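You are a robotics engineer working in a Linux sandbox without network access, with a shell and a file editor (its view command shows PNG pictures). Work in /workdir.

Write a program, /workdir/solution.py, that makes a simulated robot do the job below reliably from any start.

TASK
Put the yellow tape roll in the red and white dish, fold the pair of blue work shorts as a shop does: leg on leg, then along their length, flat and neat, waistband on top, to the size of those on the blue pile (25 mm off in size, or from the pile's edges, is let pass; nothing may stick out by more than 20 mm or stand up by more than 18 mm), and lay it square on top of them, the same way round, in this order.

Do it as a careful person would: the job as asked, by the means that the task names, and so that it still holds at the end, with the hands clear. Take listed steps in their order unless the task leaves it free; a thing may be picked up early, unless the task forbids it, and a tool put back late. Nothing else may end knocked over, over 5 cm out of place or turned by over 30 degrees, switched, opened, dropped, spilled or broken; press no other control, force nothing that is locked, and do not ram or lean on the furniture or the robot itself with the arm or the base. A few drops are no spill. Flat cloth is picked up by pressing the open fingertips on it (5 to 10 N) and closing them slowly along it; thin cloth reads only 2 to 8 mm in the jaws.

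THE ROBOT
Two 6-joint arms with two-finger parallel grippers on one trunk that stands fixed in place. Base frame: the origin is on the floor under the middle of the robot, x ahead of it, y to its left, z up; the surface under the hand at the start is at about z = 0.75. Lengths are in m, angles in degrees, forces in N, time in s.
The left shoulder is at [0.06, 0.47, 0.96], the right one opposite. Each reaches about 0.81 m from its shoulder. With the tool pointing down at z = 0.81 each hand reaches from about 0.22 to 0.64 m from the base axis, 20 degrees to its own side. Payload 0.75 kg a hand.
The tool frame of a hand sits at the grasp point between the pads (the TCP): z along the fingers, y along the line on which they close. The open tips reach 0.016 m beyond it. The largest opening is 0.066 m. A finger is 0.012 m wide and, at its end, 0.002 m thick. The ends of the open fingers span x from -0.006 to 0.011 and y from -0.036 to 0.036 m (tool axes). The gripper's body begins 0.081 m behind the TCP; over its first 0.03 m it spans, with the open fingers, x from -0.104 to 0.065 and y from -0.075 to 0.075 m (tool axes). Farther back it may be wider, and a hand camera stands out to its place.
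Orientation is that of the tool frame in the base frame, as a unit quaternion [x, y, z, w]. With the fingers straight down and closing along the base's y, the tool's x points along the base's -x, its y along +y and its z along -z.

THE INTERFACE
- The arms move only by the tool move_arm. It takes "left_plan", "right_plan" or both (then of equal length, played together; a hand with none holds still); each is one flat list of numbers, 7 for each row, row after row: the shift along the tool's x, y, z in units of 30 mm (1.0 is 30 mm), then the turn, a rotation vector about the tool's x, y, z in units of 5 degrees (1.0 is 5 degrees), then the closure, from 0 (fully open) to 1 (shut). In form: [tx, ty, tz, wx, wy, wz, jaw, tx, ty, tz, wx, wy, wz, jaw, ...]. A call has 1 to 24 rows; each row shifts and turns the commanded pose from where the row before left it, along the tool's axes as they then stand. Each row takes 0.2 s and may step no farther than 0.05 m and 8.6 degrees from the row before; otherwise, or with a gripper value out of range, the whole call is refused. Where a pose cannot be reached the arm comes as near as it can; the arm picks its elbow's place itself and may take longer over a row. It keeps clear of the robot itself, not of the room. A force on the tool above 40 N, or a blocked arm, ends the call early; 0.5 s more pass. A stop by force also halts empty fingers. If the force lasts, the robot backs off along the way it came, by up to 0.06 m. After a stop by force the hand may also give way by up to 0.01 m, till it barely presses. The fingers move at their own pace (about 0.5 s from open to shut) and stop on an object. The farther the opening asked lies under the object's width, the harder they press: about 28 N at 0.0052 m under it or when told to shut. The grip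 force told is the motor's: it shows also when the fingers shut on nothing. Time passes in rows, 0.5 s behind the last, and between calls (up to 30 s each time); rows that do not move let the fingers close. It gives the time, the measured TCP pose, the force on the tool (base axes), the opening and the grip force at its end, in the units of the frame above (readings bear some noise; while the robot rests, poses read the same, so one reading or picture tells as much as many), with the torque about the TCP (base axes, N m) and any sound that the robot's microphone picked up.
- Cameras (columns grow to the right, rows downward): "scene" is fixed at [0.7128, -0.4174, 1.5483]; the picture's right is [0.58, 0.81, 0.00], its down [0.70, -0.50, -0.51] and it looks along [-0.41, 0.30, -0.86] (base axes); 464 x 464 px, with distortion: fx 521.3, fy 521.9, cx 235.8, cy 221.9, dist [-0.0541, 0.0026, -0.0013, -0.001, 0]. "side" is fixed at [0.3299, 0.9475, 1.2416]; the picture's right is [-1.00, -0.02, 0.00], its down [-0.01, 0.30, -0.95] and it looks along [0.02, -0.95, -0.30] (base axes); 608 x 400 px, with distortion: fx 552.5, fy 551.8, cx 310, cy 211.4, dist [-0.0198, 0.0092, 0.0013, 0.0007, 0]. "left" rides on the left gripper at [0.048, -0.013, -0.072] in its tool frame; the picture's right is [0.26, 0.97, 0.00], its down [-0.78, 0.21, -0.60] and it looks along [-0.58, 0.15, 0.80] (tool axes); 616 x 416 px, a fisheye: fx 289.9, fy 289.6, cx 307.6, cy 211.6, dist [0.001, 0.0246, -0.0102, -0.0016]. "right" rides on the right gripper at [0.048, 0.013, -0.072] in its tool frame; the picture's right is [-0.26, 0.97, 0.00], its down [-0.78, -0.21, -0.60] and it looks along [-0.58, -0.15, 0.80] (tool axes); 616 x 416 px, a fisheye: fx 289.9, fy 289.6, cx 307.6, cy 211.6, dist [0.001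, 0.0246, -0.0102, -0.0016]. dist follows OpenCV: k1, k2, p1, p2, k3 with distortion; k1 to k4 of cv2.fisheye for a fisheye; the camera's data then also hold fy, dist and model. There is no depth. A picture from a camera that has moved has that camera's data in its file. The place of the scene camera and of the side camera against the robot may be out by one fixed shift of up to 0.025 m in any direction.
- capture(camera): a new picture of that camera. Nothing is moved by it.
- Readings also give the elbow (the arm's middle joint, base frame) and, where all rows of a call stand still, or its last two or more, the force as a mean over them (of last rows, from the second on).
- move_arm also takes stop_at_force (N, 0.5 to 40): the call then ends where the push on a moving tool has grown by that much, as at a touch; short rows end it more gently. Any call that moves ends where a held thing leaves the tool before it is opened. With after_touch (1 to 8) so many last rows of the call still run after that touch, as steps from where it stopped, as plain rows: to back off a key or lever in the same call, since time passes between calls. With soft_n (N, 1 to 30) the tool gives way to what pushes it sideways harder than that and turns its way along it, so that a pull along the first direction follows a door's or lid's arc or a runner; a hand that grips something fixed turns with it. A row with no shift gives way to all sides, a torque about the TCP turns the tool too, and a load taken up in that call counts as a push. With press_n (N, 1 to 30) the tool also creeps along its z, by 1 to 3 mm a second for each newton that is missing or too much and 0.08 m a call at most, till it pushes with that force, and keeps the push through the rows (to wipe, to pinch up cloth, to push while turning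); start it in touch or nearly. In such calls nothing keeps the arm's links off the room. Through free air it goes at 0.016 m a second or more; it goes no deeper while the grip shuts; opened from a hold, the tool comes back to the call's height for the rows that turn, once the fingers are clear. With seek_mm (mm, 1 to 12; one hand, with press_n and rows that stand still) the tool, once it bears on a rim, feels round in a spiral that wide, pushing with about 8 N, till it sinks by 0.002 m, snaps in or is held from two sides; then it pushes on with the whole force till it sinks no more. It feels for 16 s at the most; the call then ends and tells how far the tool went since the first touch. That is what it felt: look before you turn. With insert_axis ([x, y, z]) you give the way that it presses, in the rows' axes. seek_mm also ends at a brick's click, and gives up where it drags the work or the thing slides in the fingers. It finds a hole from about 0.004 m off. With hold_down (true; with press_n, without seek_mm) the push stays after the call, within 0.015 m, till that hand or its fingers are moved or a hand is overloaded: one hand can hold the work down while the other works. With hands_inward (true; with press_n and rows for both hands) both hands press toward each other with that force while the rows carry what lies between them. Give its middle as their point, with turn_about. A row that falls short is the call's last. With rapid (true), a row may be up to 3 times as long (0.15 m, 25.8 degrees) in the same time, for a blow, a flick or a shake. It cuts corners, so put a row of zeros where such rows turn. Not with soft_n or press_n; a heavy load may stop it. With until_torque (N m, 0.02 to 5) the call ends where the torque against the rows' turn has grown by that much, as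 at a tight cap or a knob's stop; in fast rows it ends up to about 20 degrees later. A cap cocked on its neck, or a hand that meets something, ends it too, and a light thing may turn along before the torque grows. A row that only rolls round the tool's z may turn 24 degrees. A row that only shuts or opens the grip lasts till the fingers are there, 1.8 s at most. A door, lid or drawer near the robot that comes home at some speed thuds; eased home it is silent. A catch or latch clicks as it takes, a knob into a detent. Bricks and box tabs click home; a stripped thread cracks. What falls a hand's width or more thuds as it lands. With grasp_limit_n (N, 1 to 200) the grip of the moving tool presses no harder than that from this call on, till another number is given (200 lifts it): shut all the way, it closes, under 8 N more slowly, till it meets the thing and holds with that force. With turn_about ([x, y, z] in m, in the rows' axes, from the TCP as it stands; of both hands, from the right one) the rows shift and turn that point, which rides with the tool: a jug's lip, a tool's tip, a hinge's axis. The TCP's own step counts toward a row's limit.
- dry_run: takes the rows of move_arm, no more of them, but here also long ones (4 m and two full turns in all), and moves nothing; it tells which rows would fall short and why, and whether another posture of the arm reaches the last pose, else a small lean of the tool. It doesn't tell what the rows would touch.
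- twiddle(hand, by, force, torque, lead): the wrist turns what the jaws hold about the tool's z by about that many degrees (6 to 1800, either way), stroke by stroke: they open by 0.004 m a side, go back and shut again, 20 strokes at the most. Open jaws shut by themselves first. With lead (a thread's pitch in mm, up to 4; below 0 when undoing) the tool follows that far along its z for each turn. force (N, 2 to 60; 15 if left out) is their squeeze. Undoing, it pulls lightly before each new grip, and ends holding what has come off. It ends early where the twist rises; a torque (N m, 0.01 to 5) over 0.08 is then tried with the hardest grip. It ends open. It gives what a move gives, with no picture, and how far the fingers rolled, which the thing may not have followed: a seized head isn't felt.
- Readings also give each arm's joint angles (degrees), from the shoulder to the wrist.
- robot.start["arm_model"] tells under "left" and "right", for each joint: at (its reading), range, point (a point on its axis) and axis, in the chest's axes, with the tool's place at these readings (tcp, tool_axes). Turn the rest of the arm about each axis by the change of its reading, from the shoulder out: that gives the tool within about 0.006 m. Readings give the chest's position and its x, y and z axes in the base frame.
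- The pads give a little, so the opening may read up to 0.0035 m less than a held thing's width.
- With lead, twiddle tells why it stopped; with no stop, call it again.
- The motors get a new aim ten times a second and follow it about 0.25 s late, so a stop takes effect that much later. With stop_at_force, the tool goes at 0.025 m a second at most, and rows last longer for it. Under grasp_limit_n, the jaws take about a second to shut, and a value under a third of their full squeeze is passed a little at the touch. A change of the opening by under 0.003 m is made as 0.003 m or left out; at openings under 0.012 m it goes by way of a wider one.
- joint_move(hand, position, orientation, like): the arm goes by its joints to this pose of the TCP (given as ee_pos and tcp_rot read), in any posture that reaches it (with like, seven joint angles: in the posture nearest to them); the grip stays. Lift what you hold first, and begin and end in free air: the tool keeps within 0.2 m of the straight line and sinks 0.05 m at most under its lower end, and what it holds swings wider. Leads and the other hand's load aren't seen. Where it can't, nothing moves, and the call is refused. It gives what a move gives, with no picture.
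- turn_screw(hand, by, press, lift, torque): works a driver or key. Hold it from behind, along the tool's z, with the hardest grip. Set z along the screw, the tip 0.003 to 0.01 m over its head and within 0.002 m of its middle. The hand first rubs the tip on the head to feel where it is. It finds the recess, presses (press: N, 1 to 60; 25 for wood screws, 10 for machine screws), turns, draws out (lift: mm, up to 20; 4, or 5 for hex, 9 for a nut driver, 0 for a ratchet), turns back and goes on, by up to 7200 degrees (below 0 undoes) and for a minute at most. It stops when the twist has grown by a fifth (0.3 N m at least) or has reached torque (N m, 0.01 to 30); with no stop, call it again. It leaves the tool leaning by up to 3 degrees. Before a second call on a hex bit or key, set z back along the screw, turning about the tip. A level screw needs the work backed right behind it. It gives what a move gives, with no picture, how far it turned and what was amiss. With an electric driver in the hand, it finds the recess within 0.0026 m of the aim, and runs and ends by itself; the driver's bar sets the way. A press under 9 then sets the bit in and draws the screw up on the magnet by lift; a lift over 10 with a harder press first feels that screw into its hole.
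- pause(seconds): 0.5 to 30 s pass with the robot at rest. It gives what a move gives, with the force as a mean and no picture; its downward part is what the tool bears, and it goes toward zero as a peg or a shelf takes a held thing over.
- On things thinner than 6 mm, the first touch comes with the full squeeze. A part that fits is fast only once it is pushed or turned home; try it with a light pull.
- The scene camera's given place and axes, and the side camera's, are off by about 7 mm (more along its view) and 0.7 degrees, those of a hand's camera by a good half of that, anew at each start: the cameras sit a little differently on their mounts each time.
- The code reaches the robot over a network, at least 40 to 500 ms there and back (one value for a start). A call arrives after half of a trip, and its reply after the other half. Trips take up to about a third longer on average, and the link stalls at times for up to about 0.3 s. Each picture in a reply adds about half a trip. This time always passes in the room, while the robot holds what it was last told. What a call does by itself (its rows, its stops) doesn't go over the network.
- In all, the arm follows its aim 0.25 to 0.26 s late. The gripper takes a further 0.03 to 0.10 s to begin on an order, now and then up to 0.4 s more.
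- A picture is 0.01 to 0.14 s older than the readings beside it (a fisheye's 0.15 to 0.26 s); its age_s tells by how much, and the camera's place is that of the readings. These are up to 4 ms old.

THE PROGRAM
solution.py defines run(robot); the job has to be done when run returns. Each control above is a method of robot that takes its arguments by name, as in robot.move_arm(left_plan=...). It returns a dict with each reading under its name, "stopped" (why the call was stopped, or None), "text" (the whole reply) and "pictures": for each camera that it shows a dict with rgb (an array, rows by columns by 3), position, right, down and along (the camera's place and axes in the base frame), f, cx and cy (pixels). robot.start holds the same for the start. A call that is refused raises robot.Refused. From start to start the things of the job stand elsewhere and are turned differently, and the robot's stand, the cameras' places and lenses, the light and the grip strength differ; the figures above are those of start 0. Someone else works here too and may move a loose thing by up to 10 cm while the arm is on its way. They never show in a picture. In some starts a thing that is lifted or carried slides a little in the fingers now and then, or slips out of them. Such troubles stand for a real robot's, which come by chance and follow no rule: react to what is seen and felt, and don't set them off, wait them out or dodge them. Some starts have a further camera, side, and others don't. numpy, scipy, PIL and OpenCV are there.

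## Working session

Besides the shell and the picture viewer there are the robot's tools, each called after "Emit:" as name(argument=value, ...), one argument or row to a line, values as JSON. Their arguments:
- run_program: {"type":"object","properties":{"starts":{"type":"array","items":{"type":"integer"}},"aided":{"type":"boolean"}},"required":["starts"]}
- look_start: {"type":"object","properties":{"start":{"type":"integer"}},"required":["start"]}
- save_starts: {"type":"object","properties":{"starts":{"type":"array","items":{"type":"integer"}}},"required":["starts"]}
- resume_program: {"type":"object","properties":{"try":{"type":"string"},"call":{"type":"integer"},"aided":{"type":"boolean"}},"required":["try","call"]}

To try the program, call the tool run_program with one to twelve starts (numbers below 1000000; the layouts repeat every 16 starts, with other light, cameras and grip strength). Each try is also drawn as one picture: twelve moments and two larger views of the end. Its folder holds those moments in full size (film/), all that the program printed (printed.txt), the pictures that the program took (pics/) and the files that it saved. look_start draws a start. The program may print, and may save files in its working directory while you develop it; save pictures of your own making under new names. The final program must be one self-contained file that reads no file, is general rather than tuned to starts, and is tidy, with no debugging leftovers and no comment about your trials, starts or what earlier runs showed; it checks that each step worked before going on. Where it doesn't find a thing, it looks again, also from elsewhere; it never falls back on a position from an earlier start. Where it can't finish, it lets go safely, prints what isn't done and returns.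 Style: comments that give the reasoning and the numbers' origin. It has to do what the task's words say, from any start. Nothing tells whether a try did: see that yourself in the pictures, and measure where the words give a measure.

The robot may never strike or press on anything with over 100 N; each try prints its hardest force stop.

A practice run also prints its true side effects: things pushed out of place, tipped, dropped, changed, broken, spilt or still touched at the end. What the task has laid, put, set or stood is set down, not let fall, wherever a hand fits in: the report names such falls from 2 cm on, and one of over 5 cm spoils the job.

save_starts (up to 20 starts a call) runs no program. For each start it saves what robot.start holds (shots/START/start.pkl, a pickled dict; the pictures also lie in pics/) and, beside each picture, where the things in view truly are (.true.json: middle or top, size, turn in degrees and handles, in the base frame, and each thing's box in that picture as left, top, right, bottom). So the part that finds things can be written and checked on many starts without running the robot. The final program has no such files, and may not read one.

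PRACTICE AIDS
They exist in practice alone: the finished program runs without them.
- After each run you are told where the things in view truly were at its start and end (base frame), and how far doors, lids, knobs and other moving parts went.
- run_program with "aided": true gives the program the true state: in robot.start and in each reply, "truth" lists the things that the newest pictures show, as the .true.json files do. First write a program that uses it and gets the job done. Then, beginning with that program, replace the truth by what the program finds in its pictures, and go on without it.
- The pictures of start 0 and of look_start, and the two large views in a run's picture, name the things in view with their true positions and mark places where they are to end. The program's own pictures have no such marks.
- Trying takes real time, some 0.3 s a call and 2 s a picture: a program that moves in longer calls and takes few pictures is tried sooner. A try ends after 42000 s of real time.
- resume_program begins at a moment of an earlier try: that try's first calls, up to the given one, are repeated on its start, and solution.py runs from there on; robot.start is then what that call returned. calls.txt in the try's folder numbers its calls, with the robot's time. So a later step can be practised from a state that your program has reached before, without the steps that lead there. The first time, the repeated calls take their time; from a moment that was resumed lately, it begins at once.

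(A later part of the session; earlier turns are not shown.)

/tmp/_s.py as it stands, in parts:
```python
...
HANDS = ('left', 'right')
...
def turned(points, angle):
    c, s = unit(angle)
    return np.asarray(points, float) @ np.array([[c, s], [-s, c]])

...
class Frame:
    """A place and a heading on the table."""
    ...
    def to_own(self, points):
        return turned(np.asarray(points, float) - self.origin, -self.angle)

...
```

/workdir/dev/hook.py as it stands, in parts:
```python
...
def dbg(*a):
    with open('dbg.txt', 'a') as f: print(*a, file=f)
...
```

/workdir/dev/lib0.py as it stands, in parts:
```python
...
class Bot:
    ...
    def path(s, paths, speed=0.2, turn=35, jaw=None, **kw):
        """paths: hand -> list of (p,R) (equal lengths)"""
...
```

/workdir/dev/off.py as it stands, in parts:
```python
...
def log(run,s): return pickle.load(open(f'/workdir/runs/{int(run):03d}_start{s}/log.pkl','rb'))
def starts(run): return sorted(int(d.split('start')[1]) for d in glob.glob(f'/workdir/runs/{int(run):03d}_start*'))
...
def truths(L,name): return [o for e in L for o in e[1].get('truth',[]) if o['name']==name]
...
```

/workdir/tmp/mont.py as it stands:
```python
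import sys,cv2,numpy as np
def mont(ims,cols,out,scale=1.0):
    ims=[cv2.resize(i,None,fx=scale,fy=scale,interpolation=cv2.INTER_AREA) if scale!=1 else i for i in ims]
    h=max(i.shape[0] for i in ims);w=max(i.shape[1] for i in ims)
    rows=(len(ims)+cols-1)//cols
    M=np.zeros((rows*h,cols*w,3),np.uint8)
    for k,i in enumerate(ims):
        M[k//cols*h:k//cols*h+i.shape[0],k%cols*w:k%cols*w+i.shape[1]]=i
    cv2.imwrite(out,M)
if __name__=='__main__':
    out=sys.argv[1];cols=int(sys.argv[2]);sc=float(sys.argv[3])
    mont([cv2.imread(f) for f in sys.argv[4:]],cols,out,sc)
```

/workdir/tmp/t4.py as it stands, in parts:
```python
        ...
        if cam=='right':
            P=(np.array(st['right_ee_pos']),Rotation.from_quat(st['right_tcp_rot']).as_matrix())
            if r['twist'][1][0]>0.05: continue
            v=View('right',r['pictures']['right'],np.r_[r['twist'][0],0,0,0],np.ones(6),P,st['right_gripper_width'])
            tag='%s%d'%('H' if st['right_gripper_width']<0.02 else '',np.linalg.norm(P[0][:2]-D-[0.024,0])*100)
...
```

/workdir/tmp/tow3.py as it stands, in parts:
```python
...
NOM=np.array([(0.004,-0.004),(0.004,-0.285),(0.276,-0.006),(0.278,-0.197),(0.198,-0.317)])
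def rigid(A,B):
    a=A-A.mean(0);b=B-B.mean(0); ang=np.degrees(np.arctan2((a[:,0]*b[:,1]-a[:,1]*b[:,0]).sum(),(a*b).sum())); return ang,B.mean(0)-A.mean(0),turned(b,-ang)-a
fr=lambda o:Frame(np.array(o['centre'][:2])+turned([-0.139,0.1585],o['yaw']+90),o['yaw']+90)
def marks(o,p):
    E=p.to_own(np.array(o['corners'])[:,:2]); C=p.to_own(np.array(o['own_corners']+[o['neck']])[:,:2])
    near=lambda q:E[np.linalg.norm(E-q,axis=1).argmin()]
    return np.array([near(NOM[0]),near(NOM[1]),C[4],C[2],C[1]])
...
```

```bash
cd /workdir; cat tmp/fin.py; python tmp/fin.py 19; python tmp/tow3.py 19; grep -h "PILE_CORNER\|HEAP" runs/019_start*/dbg.txt | cut -c1-150
```

```text
# usage: fin.py run : final state in the pile's frame (mm), heights along the way
import sys,re; sys.path.insert(0,'dev')
from off import *
run=int(sys.argv[1]); mm=lambda a:np.round(np.array(a)*1000).astype(int).tolist()
for s in starts(run):
    try: L=log(run,s)
    except Exception: print(s,'no log'); continue
    txt=open(f'runs/{run:03d}_start{s}/dbg.txt').read()
    S=[(e[0].split()[2].split(':')[0],o) for e in L if e[0].startswith('cap') for o in e[1].get('truth',[]) if o['name'].startswith('pair')]
    P=[o for o in truths(L,'folded pair of blue work shorts') if o['centre'][2]>0.77]
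    fr=lambda o:Frame(np.array(o['centre'][:2])+turned([-0.139,0.1585],o['yaw']+90),o['yaw']+90)
    p0,p=fr(P[0]),fr(P[-1]); o=S[-1][1]
    m=re.findall(r"fit PILE guess .*? -> \[ *([\d.]+) +([\d.]+) *\] (-?[\d.]+) seen [\d.]+ left",txt)
    f=Frame(list(map(float,m[-1][:2])),float(m[-1][2]))
    var=re.search('variant(.*)',txt); 
    print('==',s,var.group(1) if var else '','pile moved',mm(np.array(P[-1]['centre'][:2])-P[0]['centre'][:2]),P[-1]['yaw']-P[0]['yaw'],'fit err',mm(p0.to_own(f.to_base((0.139,-0.158)))-(0.139,-0.158)),'%.1f'%(f.angle-p0.angle), 'FAILED '+txt.strip().split('\n')[-1] if 'Traceback' in txt else '')
    own=lambda q:mm(np.r_[p.to_own(q[:2]),q[2]-0.782])
    print('   ext',[own(q) for q in o['corners']],'hemL,R',*[own(q) for q in o['own_corners'][:2]],'waistR,L',*[own(q) for q in o['own_corners'][2:]],'neck',own(o['neck']))
    seq=[]
    for t,o in S:
        if t in('released','find_strip'): x='%s %d/%d'%(t[:6],*mm([o['own_corners'][3][2]-0.75,o['top_z']-0.75]))
        elif t in('placed','end') or t.startswith('pat'): x='%s %d/%d'%(t,*mm([o['own_corners'][3][2]-0.782,o['top_z']-0.782]))
        else: continue
        if x not in seq: seq.append(x)
    print('   ',', '.join(seq))
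== 44  pile moved [0, 0] 0.0 fit err [4, 0] -0.4 
   ext [[166, -322, 4], [273, 2, 3], [3, 2, 18], [-12, -292, 0]] hemL,R [135, -328, -11] [166, -322, 4] waistR,L [278, -184, 4] [272, -196, 12] neck [272, 0, 11]
    releas 19/34, find_s 18/34, placed 16/37, pat 16/27, pat 16/26, pat 16/24, pat 12/24
== 45  pile moved [-3, 2] 0.0 fit err [-1, 0] 0.1 
   ext [[193, -290, 4], [273, -2, 5], [-8, -2, 15], [-7, -288, -4]] hemL,R [158, -319, 12] [193, -290, 4] waistR,L [275, -189, 4] [263, -201, 8] neck [271, -9, 12]
    releas 21/37, find_s 19/36, placed 13/35, pat 13/27, pat 12/27, pat 8/27
== 46  pile moved [0, 0] 0.0 fit err [-2, 6] -0.4 
   ext [[202, -293, 8], [270, 22, 7], [3, -1, 17], [-9, -260, 8]] hemL,R [174, -312, 2] [202, -293, 8] waistR,L [277, -159, 3] [267, -183, 9] neck [269, 14, 14]
    releas 25/41, find_s 22/23, placed 16/35, pat 16/29, pat 17/28, pat 16/28, pat 8/28, pat 9/28
== 47  pile moved [0, 0] 0.0 fit err [2, 0] -0.3 
   ext [[170, -312, 1], [270, 0, 8], [-7, -14, 14], [-18, -298, 5]] hemL,R [138, -330, -19] [170, -312, 1] waistR,L [282, -184, 4] [268, -203, 8] neck [270, -10, 13]
    releas 28/48, find_s 19/39, placed 11/33, pat 12/28, pat 9/27, pat 8/26
== 48  pile moved [-19, 12] 2.0 fit err [-2, 2] -0.2 
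   ext [[218, -295, 5], [264, 17, 17], [-2, -14, 19], [16, -296, 2]] hemL,R [170, -326, 0] [218, -295, 5] waistR,L [289, -161, 3] [268, -183, 10] neck [263, 9, 24]
    releas 19/36, find_s 19/30, placed 11/37, pat 11/29, pat 11/28, pat 11/27, pat 10/26
== 49  pile moved [0, 0] 0.0 fit err [8, -1] -0.3 
   ext [[289, -15, 13], [4, 4, 8], [-17, -292, 10], [268, -217, 5]] hemL,R [126, -320, 7] [187, -288, 10] waistR,L [268, -217, 5] [282, -196, 15] neck [289, -21, 5]
    releas 16/36, find_s 15/28, placed 19/37, pat 19/33, pat 19/26, pat 16/26, pat 15/26
== 50  pile moved [-19, 12] 4.0 fit err [7, -1] 0.6 
   ext [[177, -317, 7], [276, 9, 12], [-1, -7, 4], [1, -288, 2]] hemL,R [154, -320, -1] [177, -317, 7] waistR,L [295, -176, 2] [275, -185, 13] neck [275, 4, 21]
    releas 21/38, find_s 15/29, placed 14/34, pat 14/34, pat 15/34, pat 15/26, pat 13/26, pat 13/24
== 51  pile moved [1, 0] 0.0 fit err [8, 1] -1.0 
   ext [[267, -203, 8], [278, 6, 9], [-3, -7, 4], [-23, -294, 1]] hemL,R [123, -326, -19] [145, -327, -2] waistR,L [301, -156, 4] [267, -203, 8] neck [274, -10, 21]
    releas 23/49, find_s 13/44, placed 10/34, pat 10/28, pat 11/28, pat 8/28, pat 8/24
== 52  pile moved [1, 0] 0.0 fit err [1, 4] -0.1 
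   ext [[188, -316, 7], [255, 20, 15], [-3, -15, 18], [-2, -298, 9]] hemL,R [149, -325, -12] [188, -316, 7] waistR,L [287, -166, 2] [276, -175, 16] neck [255, 20, 15]
    releas 19/35, find_s 18/35, placed 25/37, pat 25/28, pat 25/27, pat 24/26, pat 15/26, pat 16/26
== 53  pile moved [0, 0] 0.0 fit err [-4, 5] 0.0 
   ext [[177, -307, 2], [265, 24, 9], [2, 3, 12], [-12, -286, 1]] hemL,R [130, -328, -4] [177, -307, 2] waistR,L [288, -159, 5] [274, -168, 12] neck [265, 24, 9]
    releas 21/44, find_s 15/44, placed 13/37, pat 14/27, pat 14/25, pat 15/24, pat 13/24, pat 12/24
== 54  pile moved [0, 0] 0.0 fit err [-4, 1] 0.2 
   ext [[177, -293, 5], [272, 11, 16], [-6, 7, 11], [-9, -266, 0]] hemL,R [157, -304, 1] [177, -293, 5] waistR,L [283, -169, 4] [255, -192, 13] neck [271, 1, 18]
    releas 27/44, find_s 19/34, placed 16/34, pat 17/26, pat 18/26, pat 13/26, pat 13/24
== 57  pile moved [-1, 1] 0.0 fit err [3, -1] 0.1 
   ext [[179, -343, -19], [290, -23, 7], [12, -29, 11], [-8, -289, 5]] hemL,R [146, -323, -22] [179, -343, -19] waistR,L [298, -219, -9] [277, -201, 21] neck [290, -23, 7]
    releas 19/46, find_s 17/45, placed 30/33, pat 31/33, pat 33/33, pat 32/32, pat 22/30, pat 21/30
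44 pile 0.376 0.515  0 angle -1.2 (-1.8) centre [-11, 3] [-8, 2] tcp [21, -32] res [[6,0],[-2,-13],[3,6],[11,14],[-18,-6]] moved 
45 pile 0.385 0.527  2 angle 0.9 (0.9) centre [-10, 8] [-9, 7] tcp [16, -37] res [[-2,-2],[-6,-7],[4,-11],[3,0],[0,20]] moved [0, 0, 0, 0, 4, 4, 4]
46 pile 0.489 0.530  6 angle 1.6 (-0.3) centre [-4, 22] [2, 26] tcp [20, -28] res [[6,-15],[-13,8],[1,-6],[2,13],[4,1]] moved 
47 pile 0.442 0.519  5 angle 0.2 (-1.0) centre [-12, -2] [-9, 0] tcp [20, -32] res [[2,-8],[-10,-11],[7,-3],[17,14],[-16,7]] moved 
48 pile 0.358 0.531  2 angle 8.5 (8.2) centre [-14, 24] [-13, 24] tcp [2, -30] res [[5,-4],[-8,-5],[0,-8],[5,11],[-2,5]] moved [0, 0, 0, 0, 22, 22, 22]
49 pile 0.389 0.516  0 angle -3.5 (-3.4) centre [-6, -1] [-4, 0] tcp [23, -34] res [[-4,0],[-7,-15],[10,-6],[-1,-12],[2,32]] moved 
50 pile 0.372 0.513  4 angle 5.0 (6.5) centre [-21, 19] [-17, 17] tcp [0, -36] res [[0,-6],[-3,-6],[4,3],[19,13],[-21,-5]] moved [0, 0, 0, 0, 22, 22, 22]
51 pile 0.395 0.512  3 angle -1.1 (-1.3) centre [-12, 3] [-10, 3] tcp [23, -32] res [[3,-9],[-11,-15],[8,-5],[36,41],[-36,-13]] moved 
52 pile 0.386 0.521  1 angle 4.4 (5.1) centre [-6, 7] [-1, 5] tcp [21, -35] res [[12,-7],[-10,-8],[-1,10],[15,14],[-15,-9]] moved 
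53 pile 0.364 0.530  6 angle 1.8 (1.2) centre [-8, 17] [-6, 17] tcp [13, -29] res [[11,-6],[-12,-13],[2,10],[17,17],[-18,-8]] moved 
54 pile 0.373 0.540  1 angle -0.4 (-0.6) centre [-9, 18] [-8, 18] tcp [17, -35] res [[-2,-8],[-3,0],[3,-10],[14,11],[-11,6]] moved 
57 pile 0.362 0.538  1 angle -3.1 (-2.5) centre [1, -18] [4, -20] tcp [22, -39] res [[-2,-14],[-8,6],[3,9],[20,4],[-13,-6]] moved 
    fit PILE_CORNER guess [0.235 0.688] -4.4 -> [0.238 0.681] -2.3 seen 0.23 left w=[-0.9 -0.1  0.8] dp=[-0.  0. -0.]
    fit HEAP guess [0.239 0.677] -0.4 -> [0.233 0.671] -0.4 seen 0.89 left w=[-1.  -0.7  1.9] dp=[ 1.  1. -3.]
    fit PILE_CORNER guess [0.237 0.677] 5.1 -> [0.234 0.68 ] 4.0 seen 0.23 left w=[-0.1 -0.2  0.5] dp=[ 0. -0. -0.]
    fit HEAP guess [0.235 0.68 ] 2.1 -> [0.229 0.673] 2.3 seen 0.90 left w=[-0.4 -0.5 -0.4] dp=[ 1.  1. -1.]
    fit PILE_CORNER guess [0.333 0.68 ] 5.6 -> [0.334 0.683] 4.7 seen 0.23 left w=[-3.8  2.5  2.1] dp=[-0. -0. -0.]
    fit HEAP guess [0.334 0.682] 5.6 -> [0.325 0.689] 7.2 seen 0.89 left w=[-5.1  1.8  1.4] dp=[ 1. -1.  1.]
    fit PILE_CORNER guess [0.292 0.678] 3.7 -> [0.29  0.672] 5.5 seen 0.23 left w=[ 1.   1.5 -1.4] dp=[ 0.  0. -0.]
    fit HEAP guess [0.291 0.669] 4.7 -> [0.284 0.661] 4.6 seen 0.86 left w=[ 0.7  1.3 -0.7] dp=[ 1.  1. -2.]
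    fit PILE_CORNER guess [0.193 0.698] 0.8 -> [0.188 0.697] 1.4 seen 0.22 left w=[-2.2  0.3 -1.8] dp=[ 0.  0. -0.]
    fit HEAP guess [0.193 0.692] 1.8 -> [0.179 0.688] 7.1 seen 0.81 left w=[-2.5 -0.8 -2.5] dp=[ 1.  0. -1.]
    fit PILE_CORNER guess [0.258 0.683] 0.7 -> [0.251 0.677] 2.7 seen 0.23 left w=[ 2.8  0.2 -3.8] dp=[ 0.  0. -0.]
    fit HEAP guess [0.253 0.676] -0.3 -> [0.247 0.669] -0.0 seen 0.69 left w=[ 2.9  0.2 -3.1] dp=[ 1.  1. -1.]
    fit PILE_CORNER guess [0.195 0.664] 8.6 -> [0.196 0.663] 9.2 seen 0.18 left w=[ 2.4 -1.   1.3] dp=[-0.  0. -0.]
    fit HEAP guess [0.203 0.66 ] 4.6 -> [0.201 0.655] 6.7 seen 0.86 left w=[ 2.8 -0.9  1.2] dp=[ 0.  0. -1.]
    fit PILE_CORNER guess [0.248 0.677] 2.0 -> [0.251 0.671] 3.7 seen 0.22 left w=[ 2.8  1.3 -0.3] dp=[-0.  0. -0.]
    fit HEAP guess [0.252 0.669] 2.0 -> [0.246 0.664] 4.2 seen 0.74 left w=[2.8 1.2 0.2] dp=[ 1.  0. -0.]
    fit PILE_CORNER guess [0.243 0.677] 3.9 -> [0.241 0.683] 2.2 seen 0.23 left w=[-1.   1.3  1.1] dp=[ 0. -0. -0.]
    fit HEAP guess [0.242 0.682] 0.9 -> [0.234 0.676] 3.6 seen 0.88 left w=[-1.3  0.9 -0.4] dp=[ 1.  1. -1.]
    fit PILE_CORNER guess [0.206 0.679] 5.0 -> [0.204 0.684] 3.4 seen 0.23 left w=[-4.5  1.7  5.6] dp=[ 0. -0. -0.]
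    fit HEAP guess [0.204 0.681] 6.0 -> [0.191 0.688] 5.3 seen 0.81 left w=[-5.7  0.7  5.3] dp=[ 1. -1. -1.]
    fit PILE_CORNER guess [0.228 0.697] 0.2 -> [0.23  0.699] -0.6 seen 0.23 left w=[-2.7 -1.6  1.2] dp=[-0. -0. -0.]
    fit HEAP guess [0.23  0.698] 1.2 -> [0.22  0.702] -0.4 seen 0.84 left w=[-2.9 -2.1  1. ] dp=[ 1. -0. -1.]
    fit PILE_CORNER guess [0.225 0.695] -0.9 -> [0.221 0.69 ] 0.6 seen 0.22 left w=[-0.1 -2.  -0. ] dp=[ 0.  0. -0.]
    fit HEAP guess [0.221 0.692] 1.1 -> [0.229 0.685] 1.3 seen 0.57 left w=[ 0.3 -1.7  1. ] dp=[-1.  1. -2.]
```

```bash
cd /workdir; cat tmp/rect.py | head -40; N=400 python tmp/rect.py tmp/a.png 4 19 all "left check_pile" 0.795 0.38 0.53 0.25
```

```text
# usage: rect.py out cols run starts regex z cx cy half [last]  top views with truth marks
import sys,re; sys.path.insert(0,'dev'); sys.path.insert(0,'tmp')
from off import *
from mont import mont
out,cols,run,ss,rx,z,cx,cy,half=sys.argv[1:10]; z,cx,cy,half=map(float,(z,cx,cy,half))
N=int(__import__('os').environ.get('N',600)); ims=[]
for s in (starts(run) if ss=='all' else ss.split(',')):
    L=log(run,s); es=[e for e in L if e[0].startswith('cap') and re.search(rx,e[0])]
    if len(sys.argv)>10: es=[es[i] for i in map(int,sys.argv[10].split(',')) if es]
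    for e in es:
        r=e[1]; cam=e[0].split()[1]; st=r['state']
        if cam in HANDS:
            pose=(np.array(st[cam+'_ee_pos']),Rotation.from_quat(st[cam+'_tcp_rot']).as_matrix())
            v=View(cam,r['pictures'][cam],np.r_[r['twist'][0],0,0,0],np.ones(6),pose,st[cam+'_gripper_width'])
            m=re.search(r"mounts (.*)",open(f'runs/{int(run):03d}_start{s}/dbg.txt').read())
            if m and eval(m.group(1))[cam]: v.told+=pose[1]@np.median(eval(m.group(1))[cam],0)/1000
        else: v=View(cam,r['pictures'][cam],r['twist'][0] if cam=='scene' else np.zeros(6),np.ones(6))
        xs=np.linspace(cx+half,cx-half,N); ys=np.linspace(cy+half,cy-half,N)
        px=v.plane_pixels(xs,ys,z).astype(np.float32)
        im=cv2.remap(cv2.cvtColor(np.asarray(r['pictures'][cam]['rgb']),cv2.COLOR_RGB2BGR),px[...,0],px[...,1],cv2.INTER_CUBIC)
        P=lambda p:(int((cy+half-p[1])/(2*half)*N),int((cx+half-p[0])/(2*half)*N))
        def mark(p,c):
            ce=v.place(v.error)[0]; q=ce+(np.array(p)-ce)*(z-ce[2])/(p[2]-ce[2]); cv2.circle(im,P(q),3,c,-1)
        o=[o for o in r.get('truth',[]) if o['name'].startswith('pair')]
        if o:
            for p,c in zip(o[0]['own_corners']+[o[0]['neck']],((0,0,255),(0,255,0),(0,255,0),(0,0,255),(255,255,255))): mark(p,c)
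        try:
            pl=pile_truth(L); cv2.polylines(im,[np.array([P(p) for p in pl.to_base([(0,0),(0,-0.317),(0.278,-0.317),(0.278,0)])])],True,(0,255,255),1)
        except Exception: pass
        for g in np.arange(0,1,0.05):
            for h in np.arange(-0.6,0.9,0.05): cv2.circle(im,P((g,h)),1,(0,0,0),-1)
        cv2.putText(im,f'{s} {e[0][4:]}',(5,20),0,0.6,(0,255,255),2); ims.append(im)
mont(ims,int(cols),out,1.0)
```

View /workdir/tmp/a.png

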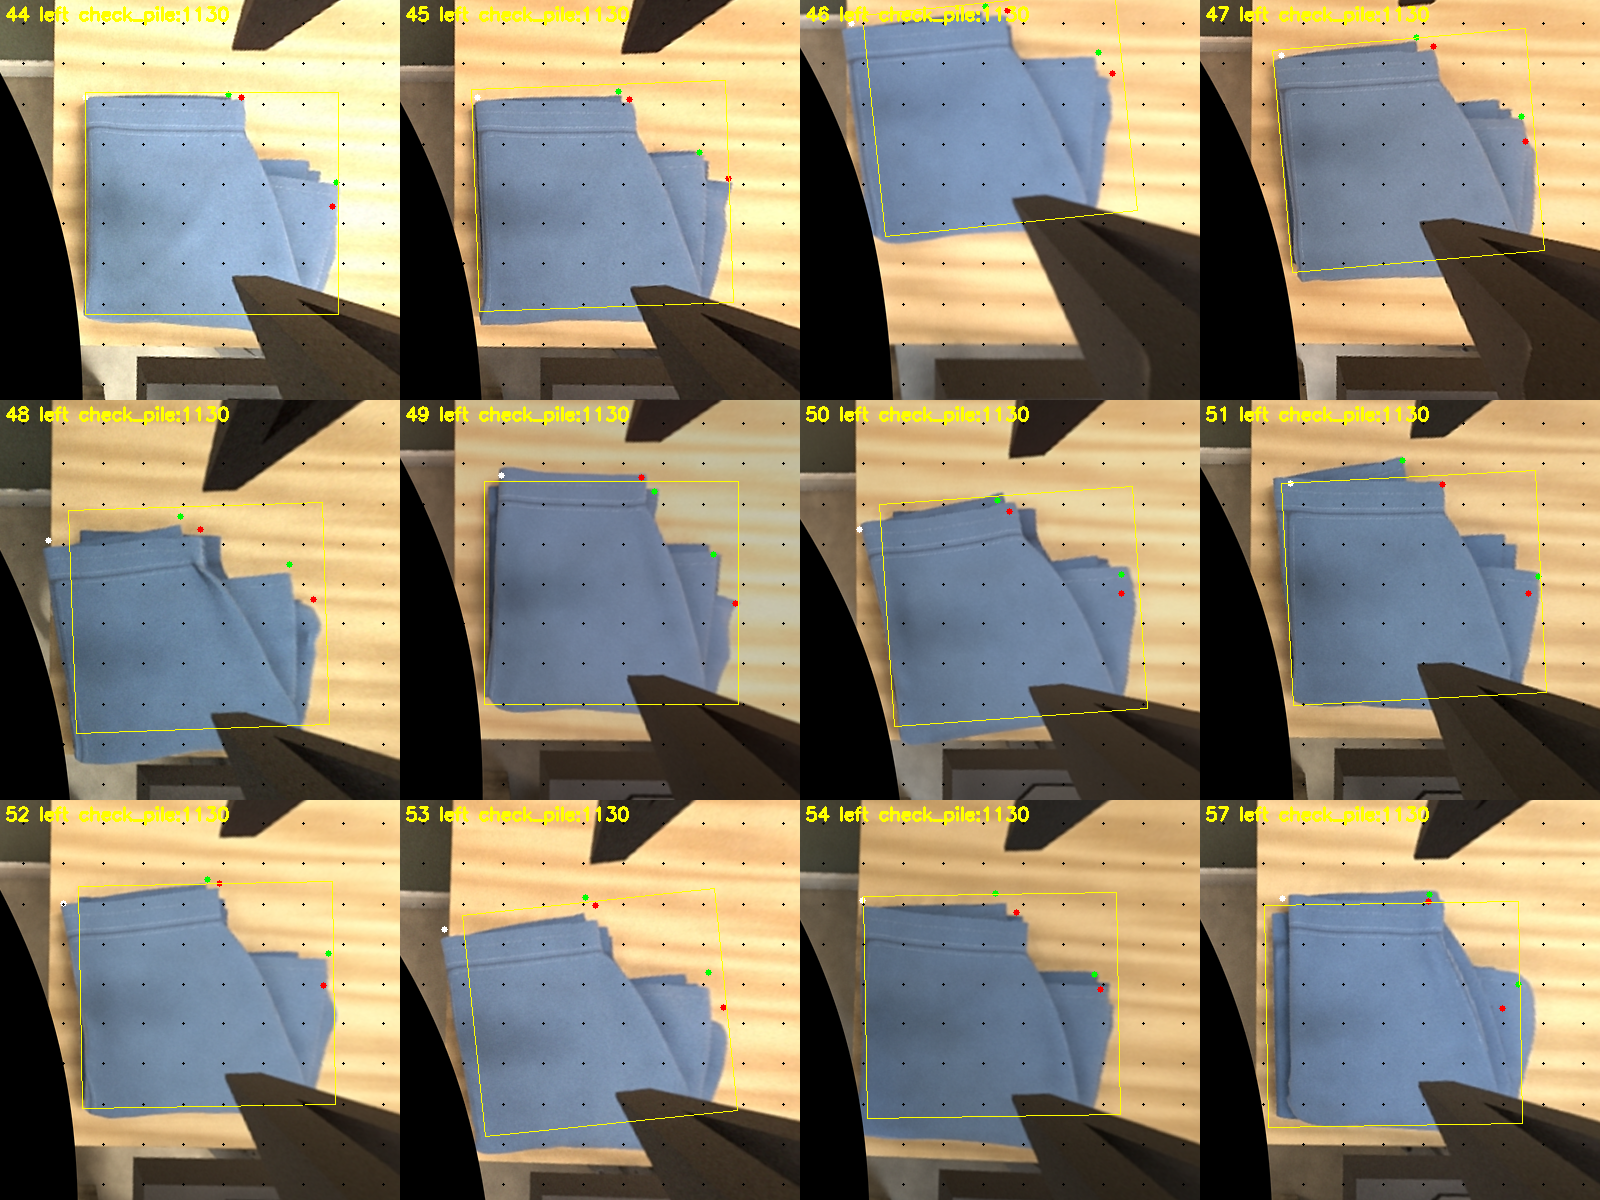

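```bash
cd /workdir; cat dev/off.py | head -40; cat tmp/tow3.py; cat tmp/layers.py; python tmp/layers.py 19
```

```text
"""offline helpers: load the program's vision on logged pictures"""
import sys,pickle,glob,json,numpy as np,cv2,time
exec(open('/workdir/src/a_base.py').read()+open('/workdir/src/b_vision.py').read())
np.set_printoptions(precision=1,suppress=True,linewidth=200)
def log(run,s): return pickle.load(open(f'/workdir/runs/{int(run):03d}_start{s}/log.pkl','rb'))
def starts(run): return sorted(int(d.split('start')[1]) for d in glob.glob(f'/workdir/runs/{int(run):03d}_start*'))
def entry(L,cam,tag): return [e for e in L if e[0]==f'cap {cam} {tag}'][-1]
def view(L,cam,tag,error=np.zeros(6),sd=4.0):
    r=entry(L,cam,tag)[1]; st=r['state']
    if cam in HANDS: return View(cam,r['pictures'][cam],error,[np.radians(sd)]*3+[0.004]*3,(np.array(st[cam+'_ee_pos']),Rotation.from_quat(st[cam+'_tcp_rot']).as_matrix()),st[cam+'_gripper_width'])
    return View(cam,r['pictures'][cam],error,[np.radians(0.8)]*3+[0.015]*3)
def truths(L,name): return [o for e in L for o in e[1].get('truth',[]) if o['name']==name]
def pile_truth(L):
    o=max(truths(L,'folded pair of blue work shorts'),key=lambda o:o['centre'][2]); a=o['yaw_deg' if 'yaw_deg' in o else [k for k in o if 'turn' in k or 'yaw' in k][0]]+90
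    return Frame(np.array(o['centre'][:2])+turned([-0.139,0.1585],a),a)
import sys,re; sys.path.insert(0,'dev')
from off import *
run=int(sys.argv[1]); mm=lambda a:np.round(np.array(a)*1000).astype(int).tolist()
NOM=np.array([(0.004,-0.004),(0.004,-0.285),(0.276,-0.006),(0.278,-0.197),(0.198,-0.317)])
def rigid(A,B):
    a=A-A.mean(0);b=B-B.mean(0); ang=np.degrees(np.arctan2((a[:,0]*b[:,1]-a[:,1]*b[:,0]).sum(),(a*b).sum())); return ang,B.mean(0)-A.mean(0),turned(b,-ang)-a
fr=lambda o:Frame(np.array(o['centre'][:2])+turned([-0.139,0.1585],o['yaw']+90),o['yaw']+90)
def marks(o,p):
    E=p.to_own(np.array(o['corners'])[:,:2]); C=p.to_own(np.array(o['own_corners']+[o['neck']])[:,:2])
    near=lambda q:E[np.linalg.norm(E-q,axis=1).argmin()]
    return np.array([near(NOM[0]),near(NOM[1]),C[4],C[2],C[1]])
if __name__=='__main__':
  for s in starts(run):
    L=log(run,s); P=[o for o in truths(L,'folded pair of blue work shorts') if o['centre'][2]>0.77]; p=fr(P[0])
    moved=[]
    for e in L:
        for o in e[1].get('truth',[]):
            if o['name'].startswith('folded') and o['centre'][2]>0.77 and 'right' in e[0]: moved.append(int(round(1000*np.linalg.norm(np.array(o['centre'])-P[0]['centre']))))
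    S={e[0].split()[2]:o for e in L if e[0].startswith('cap') for o in e[1].get('truth',[]) if o['name'].startswith('pair')}
    if 'placed' not in S: print(s,'-'); continue
    a,c,res=rigid(NOM,marks(list(S.values())[-1],p)); a0,c0,_=rigid(NOM,marks(S['placed'],p))
    rel=[e for e in L if e[0].startswith('move draw_onto_pile') and e[1]['left_gripper_width']>0.02][0][1]['left_ee_pos']
    print(s,'pile %.3f %.3f %2.0f'%(*P[0]['centre'][:2],p.angle),'angle %.1f (%.1f)'%(a,a0),'centre',mm(c),mm(c0),'tcp',mm(p.to_own(rel[:2])),'res',str(mm(res)).replace(', ',','),'moved',moved[-11:-4] if max(moved)>1 else '')
# left-minus-right corner offsets (du along the length, dv: + means short of the edge) at each stage, mm
import sys,re; sys.path.insert(0,'dev')
from off import *
run=int(sys.argv[1]); mm=lambda a:np.round(np.array(a)*1000).astype(int).tolist()
for s in starts(run):
    L=log(run,s); txt=open(f'runs/{run:03d}_start{s}/dbg.txt').read()
    S=[(e[0].split()[2].split(':')[0],o) for e in L if e[0].startswith('cap') for o in e[1].get('truth',[]) if o['name'].startswith('pair')]
    out=[]
    for tag in ('draw_round','released','find_strip','fold2','placed'):
        os_=[o for t,o in S if t==tag]
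        if not os_: continue
        C=np.array(os_[-1]['own_corners']); n=np.array(os_[-1]['neck'])
        if tag in('draw_round','released','find_strip'):
            a=heading_of(C[2]-C[1])-heading_of((0.48,0.119)); f=Frame(C[1][:2]-turned((0,-0.317),a),a)
            if tag=='draw_round':
                m=re.search(r"fit LOWER_HALF.*-> \[ *(-?[\d.]+) +(-?[\d.]+) *\] (-?[\d.]+)",txt); g=Frame(list(map(float,m.groups()[:2])),float(m.group(3)))
                out.append('fit err hem %s waist %s'%(mm(f.to_own(g.to_base((0,-0.317)))-(0,-0.317)),mm(f.to_own(g.to_base((0.48,-0.194)))-(0.48,-0.194)))); continue
            if tag=='find_strip': out.append('neck %s'%mm(f.to_own(n[:2])-(0.48,0)))
        else: a=heading_of(n-C[2])-90
        out.append('%s H%s W%s'%(tag[:5],mm(np.r_[turned(C[0][:2]-C[1][:2],-a),C[0][2]-C[1][2]]),mm(turned(C[3][:2]-C[2][:2],-a))))
    print(s,' | '.join(out).replace(', ',','))
44 fit err hem [-2,0] waist [0,-8] | relea H[28,44,22] W[-7,-2] | neck [-1,-9] | find_ H[14,0,19] W[-7,-2] | place H[-31,-7,-15] W[-5,-10]
45 fit err hem [5,-4] waist [5,-3] | relea H[38,56,28] W[-7,-2] | neck [-3,-11] | find_ H[13,-8,14] W[-7,-3] | place H[-35,-28,8] W[-11,-9]
46 fit err hem [2,-10] waist [2,-11] | relea H[28,28,39] W[-5,-9] | neck [-1,-15] | find_ H[19,-23,19] W[-3,-11] | place H[-32,-18,-6] W[-7,-21]
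47 fit err hem [-3,-2] waist [-4,0] | relea H[30,75,4] W[-9,2] | neck [-3,-15] | find_ H[8,-5,19] W[-7,-7] | place H[-33,-16,-20] W[-15,-16]
48 fit err hem [-2,2] waist [-1,-1] | relea H[28,34,33] W[-6,4] | neck [-1,-7] | find_ H[15,0,20] W[-6,3] | place H[-51,-23,-6] W[-20,-17]
49 fit err hem [3,-5] waist [2,-1] | relea H[56,25,32] W[23,27] | neck [-1,1] | find_ H[48,-18,15] W[22,27] | place H[-58,-37,-3] W[13,23]
50 fit err hem [-2,9] waist [-1,4] | relea H[6,106,7] W[-18,0] | neck [-4,-12] | find_ H[6,20,26] W[-17,-3] | place H[-26,-1,-9] W[-21,-5]
51 fit err hem [-9,6] waist [-8,1] | relea H[8,77,6] W[-13,1] | neck [-3,-14] | find_ H[0,11,20] W[-12,-5] | place H[-22,4,-16] W[-41,-38]
52 fit err hem [-4,5] waist [-2,-3] | relea H[23,28,32] W[-2,-3] | neck [-2,-9] | find_ H[12,3,22] W[-2,-3] | place H[-41,-1,-21] W[-12,-2]
53 fit err hem [-7,2] waist [-5,-7] | relea H[12,76,6] W[-9,6] | neck [-2,-11] | find_ H[1,11,20] W[-9,-2] | place H[-49,-15,-6] W[-11,-8]
54 fit err hem [1,-6] waist [1,-7] | relea H[19,74,5] W[-26,-8] | neck [-5,-17] | find_ H[0,12,21] W[-26,-12] | place H[-20,-9,-5] W[-28,-20]
57 fit err hem [-2,5] waist [0,-3] | relea H[15,71,6] W[-13,7] | neck [-1,-5] | find_ H[12,13,22] W[-14,5] | place H[-31,21,-2] W[-20,24]
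```

```bash
cd /workdir; N=400 python tmp/rect.py tmp/a.png 4 19 all "left find_strip" 0.755 0.38 0.15 0.33; for s in 51 57; do echo == $s; awk '/fit STRIP/{f=1} f' runs/019_start$s/dbg.txt | grep -v "cap \|approach\|touch" | head -32 | sed -E 's/t=[0-9.]+\([0-9]+\) //' | cut -c1-170; done
```

```text
== 51
    fit STRIP guess [ 0.11  -0.078] 50.6 -> [ 0.114 -0.081] 51.8 seen 1.40 left w=[ 4.  -0.1 -0.3] dp=[-1.  3.  2.] right w=[-5.5 -3.2  1. ] dp=[ 0. -3.  1.] scene w=[-0.
 95 pinch:672 shut L n=3 p=[0.267 0.055 0.775] d=[ 0 -4  0] F=[-1 -1 13] w=0.0070 g=24 press_n=8 
 95 pinch:672 shut R n=3 p=[ 0.436 -0.077  0.781] d=[ 4  4 -1] F=[-7 -5 13] w=0.0035 g=21 press_n=8 
 96 pinch:673 shut L n=1 p=[0.267 0.055 0.775] d=[ 0 -4  0] F=[ 0 -1 12] w=0.0070 g=24 grasp_limit_n=24 
 96 pinch:673 shut R n=1 p=[ 0.436 -0.077  0.781] d=[4 5 0] F=[-6 -5 12] w=0.0035 g=20 grasp_limit_n=24 
 97 lift:676 move L n=3 p=[0.268 0.057 0.803] d=[ 1  2 -2] F=[ 0  1 -7] w=0.0066 g=23  
 97 lift:676 move R n=3 p=[ 0.437 -0.074  0.806] d=[ 1  3 -5] F=[-3 -2 -6] w=0.0034 g=20  
 98 pinch_fold:1019 move R n=1 p=[ 0.435 -0.076  0.787] d=[4 6 6] F=[4 4 2] w=0.0034 g=20  
 99 pinch_fold:1020 grip R n=1 p=[ 0.436 -0.077  0.787] d=[2 1 2] F=[4 3 1] w=0.0659 g=0  
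108 pinch:672 shut R n=3 p=[ 0.435 -0.08   0.781] d=[ 3  1 -1] F=[-7 -6 12] w=0.0092 g=9 press_n=10 
109 pinch:673 shut R n=1 p=[ 0.435 -0.08   0.781] d=[3 1 0] F=[-7 -7 13] w=0.0061 g=26 grasp_limit_n=24 
110 lift:676 move R n=3 p=[ 0.434 -0.081  0.806] d=[-1 -1 -5] F=[ 0  1 -5] w=0.0061 g=20  
111 fold_along_length:1038 move L n=4 p=[0.291 0.081 0.918] d=[-4 -3 -2] F=[-2  1 -7] w=0.0066 g=22  
111 fold_along_length:1038 move R n=4 p=[ 0.462 -0.046  0.922] d=[ 2 -1  2] F=[-5 -5 -7] w=0.0061 g=20  
112 fold_along_length:1041 move L n=21 p=[0.608 0.08  1.036] d=[-3 -3 -4] F=[-16   9  -6] w=0.0065 g=22  
112 fold_along_length:1041 move R n=21 p=[ 0.454 -0.058  1.042] d=[-1  0  2] F=[-13 -14  -9] w=0.0061 g=21  
113 fold_along_length:1043 move L n=14 p=[0.433 0.277 0.802] d=[ 3 -6  7] F=[10 -5 -4] w=0.0062 g=21  
113 fold_along_length:1043 move R n=14 p=[0.281 0.141 0.796] d=[ 7 -2  1] F=[ -5 -20   3] w=0.0061 g=20  
114 fold_along_length:1045 grip R n=1 p=[0.281 0.143 0.797] d=[2 2 1] F=[-2 -8  3] w=0.0331 g=0  
115 fold_along_length:1046 move R n=5 p=[0.291 0.124 0.919] d=[ -3   3 -11] F=[-1 -2 -6] w=0.0331 g=0  
116 check_fold:1026 move R n=7 p=[ 0.418 -0.098  1.055] d=[-2  2  5] F=[-4 -4 -7] w=0.0660 g=0  
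    fit TRAILING_SIDES guess [0.458 0.324] -55.5 -> [0.456 0.32 ] -56.2 seen 0.38 right w=[-4.9 -3.1  1.1] dp=[0. 1. 0.] scene w=[-0.5  0.2 -0.5] dp=[ -2. -14.   7.]
119 draw_onto_pile:1106 move L n=14 p=[0.56  0.439 0.85 ] d=[-5 -3 -5] F=[-14   0  -1] w=0.0062 g=21  
120 draw_onto_pile:1106 move L n=14 p=[0.308 0.614 0.836] d=[ 7 -2  3] F=[ 8  3 -3] w=0.0061 g=20  
    fit PILE_CORNER guess [0.248 0.677] 2.0 -> [0.251 0.671] 3.7 seen 0.22 left w=[ 2.8  1.3 -0.3] dp=[-0.  0. -0.]
== follow_pile [0.252 0.669] 2.00268350406201
122 draw_onto_pile:1110 move L n=2 p=[0.279 0.63  0.824] d=[ 4 -1  2] F=[ 9  3 -3] w=0.0062 g=20  
123 draw_onto_pile:1111 settle L n=1 p=[0.274 0.632 0.822] d=[0 1 0] F=[ 9  3 -1] w=0.0062 g=20  
124 draw_onto_pile:1112 grip L n=1 p=[0.273 0.633 0.822] d=[-2  0  0] F=[ 6  4 -3] w=0.0332 g=0  
125 draw_onto_pile:1113 move L n=2 p=[0.267 0.632 0.882] d=[-7  0 -5] F=[-1  0 -7] w=0.0332 g=0  
== draw_onto_pile [0.252 0.669] 2.00268350406201
127 pat:1121 move L n=11 p=[0.279 0.622 0.863] d=[0 2 0] F=[0 2 5] w=0.0602 g=0  
== 57
    fit STRIP guess [ 0.114 -0.06 ] 51.2 -> [ 0.116 -0.063] 50.9 seen 1.37 left w=[-2.  -1.5  0.9] dp=[-1.  2.  4.] right w=[-1.1 -1.2 -0.5] dp=[ 0. -1.  1.] scene w=[-0.
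 92 pinch:672 shut L n=3 p=[0.274 0.073 0.771] d=[ 3 -1 -1] F=[ 1  2 12] w=0.0093 g=20 press_n=8 
 92 pinch:672 shut R n=3 p=[ 0.435 -0.062  0.774] d=[1 6 0] F=[-6 -4 12] w=0.0072 g=18 press_n=8 
 93 pinch:673 shut L n=1 p=[0.274 0.073 0.771] d=[ 3 -1  0] F=[ 1  3 13] w=0.0093 g=20 grasp_limit_n=24 
 93 pinch:673 shut R n=1 p=[ 0.435 -0.062  0.774] d=[1 6 0] F=[-4 -4 10] w=0.0072 g=18 grasp_limit_n=24 
 94 lift:676 move L n=3 p=[0.273 0.075 0.799] d=[-1  2 -2] F=[ 0  1 -7] w=0.0090 g=20  
 94 lift:676 move R n=3 p=[ 0.435 -0.058  0.801] d=[ 1  4 -4] F=[ 0  0 -6] w=0.0067 g=19  
 95 fold_along_length:1038 move L n=4 p=[0.298 0.099 0.919] d=[-1 -1 -1] F=[ 0 -1 -8] w=0.0090 g=20  
 95 fold_along_length:1038 move R n=4 p=[ 0.463 -0.03   0.921] d=[1 3 1] F=[-2 -1 -6] w=0.0067 g=19  
 96 fold_along_length:1041 move L n=20 p=[0.607 0.079 1.042] d=[-4 -4  2] F=[-1  0  2] w=0.0090 g=19  
 96 fold_along_length:1041 move R n=20 p=[ 0.454 -0.062  1.044] d=[-1 -4  4] F=[-11 -11  -6] w=0.0064 g=18  
 97 fold_along_length:1043 move L n=14 p=[0.434 0.279 0.798] d=[ 4 -4  3] F=[12 -5 -5] w=0.0090 g=20  
 97 fold_along_length:1043 move R n=14 p=[0.281 0.143 0.797] d=[6 0 2] F=[ -4 -15   2] w=0.0064 g=18  
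 98 fold_along_length:1045 grip R n=1 p=[0.28  0.145 0.797] d=[2 2 0] F=[ -4 -17   3] w=0.0333 g=0  
 99 fold_along_length:1046 move R n=5 p=[0.294 0.123 0.926] d=[ 0  3 -4] F=[ 5 13 -2] w=0.0333 g=0  
100 check_fold:1026 move R n=7 p=[ 0.417 -0.1    1.052] d=[-3  0  2] F=[ 2  2 -3] w=0.0661 g=0  
    fit TRAILING_SIDES guess [0.49 0.31] -63.0 -> [0.487 0.307] -64.3 seen 0.45 right w=[-0.9 -1.  -0. ] dp=[-0.  1.  0.] scene w=[-0.5 -0.1 -0.8] dp=[-7. -3.  6.]
103 draw_onto_pile:1106 move L n=14 p=[0.511 0.447 0.852] d=[-6 -4 -3] F=[-12  -1   0] w=0.0090 g=20  
104 draw_onto_pile:1106 move L n=14 p=[0.272 0.639 0.833] d=[ 8 -2  0] F=[3 0 4] w=0.0093 g=20  
    fit PILE_CORNER guess [0.225 0.695] -0.9 -> [0.221 0.69 ] 0.6 seen 0.22 left w=[-0.1 -2.  -0. ] dp=[ 0.  0. -0.]
== follow_pile [0.221 0.692] 1.0599956576126717
106 draw_onto_pile:1110 move L n=2 p=[0.247 0.652 0.822] d=[ 4 -2  0] F=[3 0 4] w=0.0093 g=21  
107 draw_onto_pile:1111 settle L n=1 p=[0.243 0.655 0.822] d=[ 0  1 -1] F=[4 0 0] w=0.0093 g=20  
108 draw_onto_pile:1112 grip L n=1 p=[0.243 0.655 0.822] d=[0 0 0] F=[-1 -2  0] w=0.0331 g=0  
109 draw_onto_pile:1113 move L n=3 p=[0.236 0.653 0.883] d=[-6 -1 -4] F=[ 0  0 -7] w=0.0331 g=0  
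== draw_onto_pile [0.221 0.692] 1.0599956576126717
111 pat:1121 move L n=11 p=[0.248 0.645 0.865] d=[1 3 2] F=[1 1 5] w=0.0603 g=0  
112 pat:1122 move L n=5 p=[0.248 0.643 0.805] d=[1 1 2] F=[1 2 7] w=0.0603 g=0  
113 pat:1123 grip L n=2 p=[0.248 0.643 0.804] d=[1 1 1] F=[2 2 7] w=0.0603 g=0  
114 pat:1124 move L n=2 p=[0.244 0.64  0.861] d=[-3 -2 -2] F=[ 0 -2 -8] w=0.0603 g=0  
== pat
116 pat:1121 move L n=1 p=[0.243 0.645 0.863] d=[ 0 -2  0] F=[-1 -2 -6] w=0.0322 g=0  
```

View /workdir/tmp/a.png

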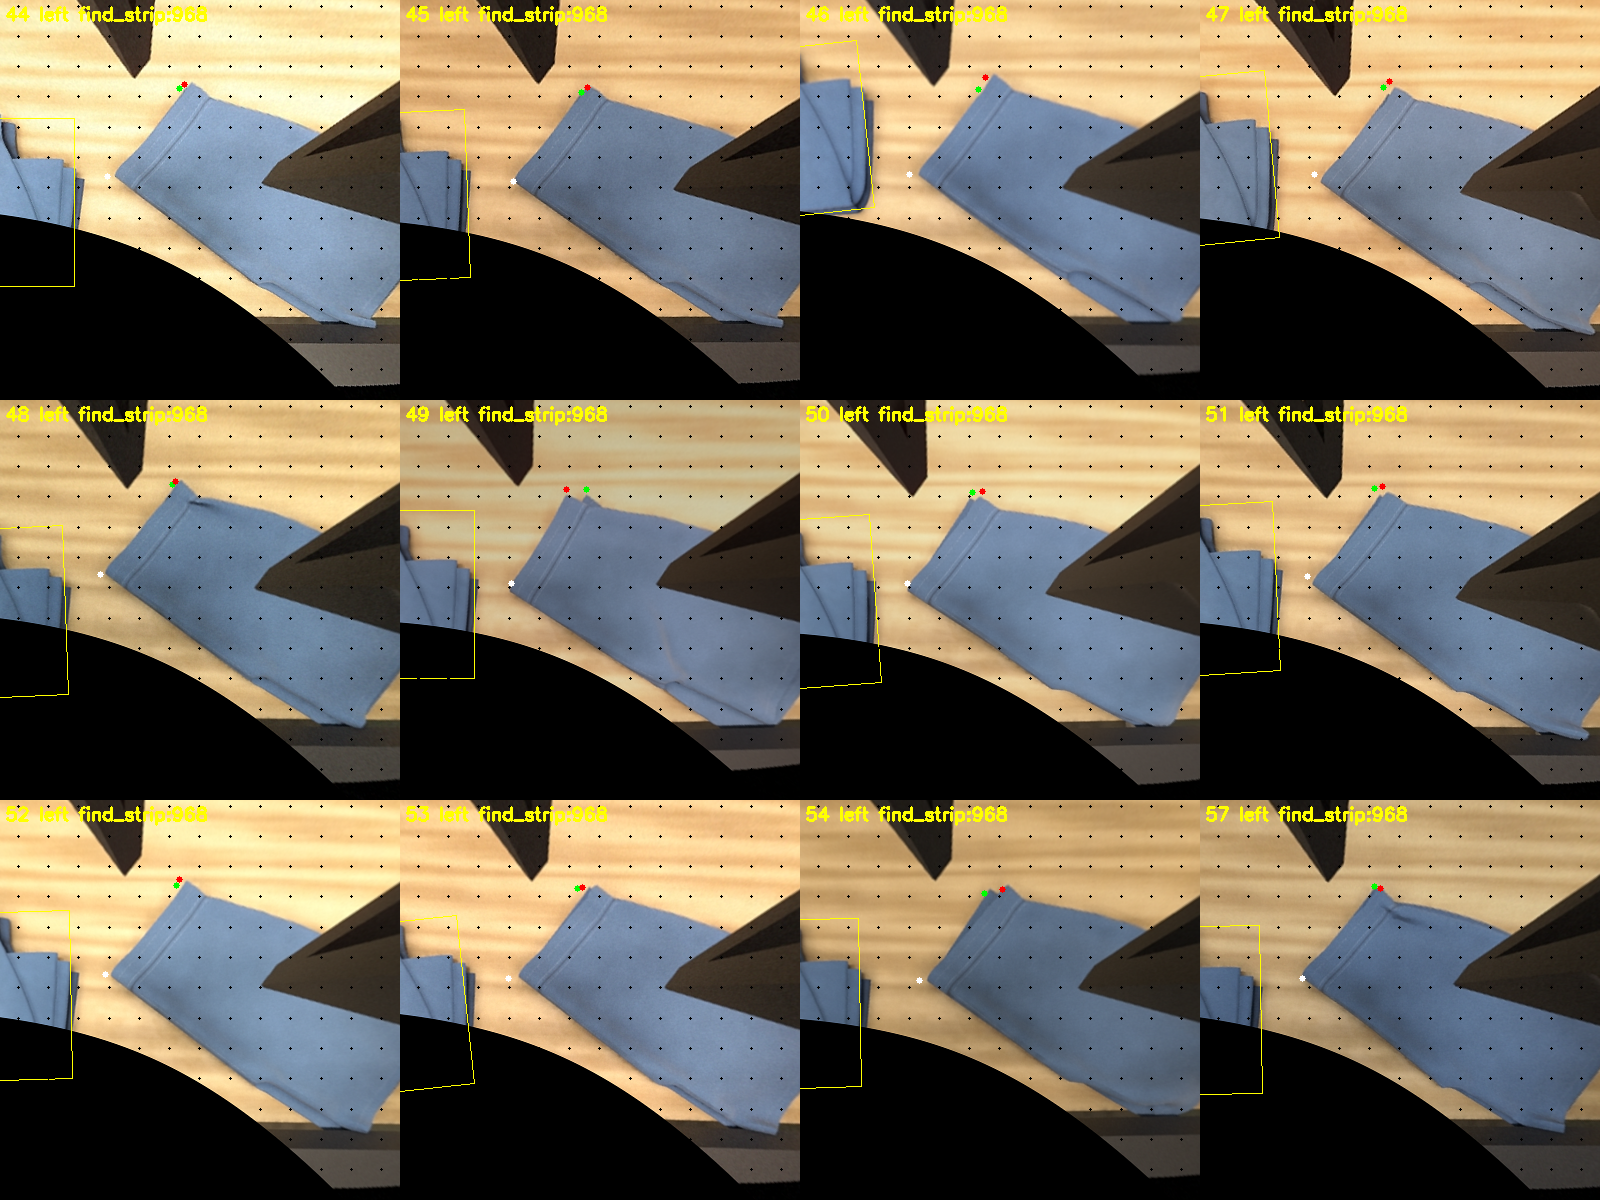

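```bash
cd /workdir; cat > tmp/reg.py <<'P'
import sys,re; sys.path.insert(0,'dev'); sys.path.insert(0,'tmp')
from off import *
src=open('tmp/tow3.py').read().split("if __name__")[0].replace("run=int(sys.argv[1]); ","");exec(src)
def fitof(txt,name,i=-1):
    m=re.findall(r"fit %s guess .*? -> \[ *(-?[\d.]+) +(-?[\d.]+) *\] (-?[\d.]+) seen ([\d.]+)"%name,txt)
    return Frame(list(map(float,m[i][:2])),float(m[i][2])) if m else None
rows=[]
for run in map(int,sys.argv[1:]):
  for s in starts(run):
    L=log(run,s); txt=open(f'runs/{run:03d}_start{s}/dbg.txt').read()
    P=[o for o in truths(L,'folded pair of blue work shorts') if o['centre'][2]>0.77]; p=fr(P[0])
    S={e[0].split()[2].split(':')[0]:o for e in L if e[0].startswith('cap') for o in e[1].get('truth',[]) if o['name'].startswith('pair')}
    if 'placed' not in S: continue
    st=fitof(txt,'STRIP'); ts=fitof(txt,'TRAILING_SIDES')
    i0=[i for i,e in enumerate(L) if 'find_strip' in e[0]][-1]
    pin=[e[1] for e in L[i0:] if e[0].startswith('move pinch') and 'grasp_limit_n' in e[2]]
    g={h:st.to_own(pin[-1 if h=='right' and pin[-1]['right_ee_pos'][2]<0.79 else 0][h+'_ee_pos'][:2]) for h in HANDS}
    o=S['find_strip']; C=st.to_own(np.array(o['own_corners']+[o['neck']])[:,:2])
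    rel=[e for e in L if e[0].startswith('move draw_onto_pile') and e[1]['left_gripper_width']>0.02][0][1]['left_ee_pos']
    last=list(S.values())[-1]; a,c,res=rigid(NOM,marks(S['placed'],p)); t=p.to_own(rel[:2])
    # grip in the cloth's own frame
    own=turned(t-(NOM.mean(0)+c),-a)+NOM.mean(0)
    cen=p.to_own(last['centre'][:2])
    lay=[e[1] for e in L if e[0].startswith('move fold_along_length')][-1]['left_ee_pos']
    print(run,s,'n',len(pin),'w',mm([pin[0]['left_gripper_width'],pin[0]['right_gripper_width']]),'gL',mm(g['left']),'gR',mm(g['right']),'true-fit neck',mm(C[4]-(0.48,0)),'hemR',mm(C[1]-(0,-0.317)),'| own grip',mm(own),'a %.1f'%a,'cen',mm(cen),'| ts',('%.1f'%ts.angle,mm(ts.to_own(lay[:2]))) if ts else '')
P
python tmp/reg.py 17 18 19 | sed 's/, /,/g'
```

```text
Traceback (most recent call last):
  File "/workdir/tmp/reg.py", line 17, in <module>
    g={h:st.to_own(pin[-1 if h=='right' and pin[-1]['right_ee_pos'][2]<0.79 else 0][h+'_ee_pos'][:2]) for h in HANDS}
                   ~~~^^^^^^^^^^^^^^^^^^^^^^^^^^^^^^^^^^^^^^^^^^^^^^^^^^^^^^^^^^^^^
IndexError: list index out of range
```

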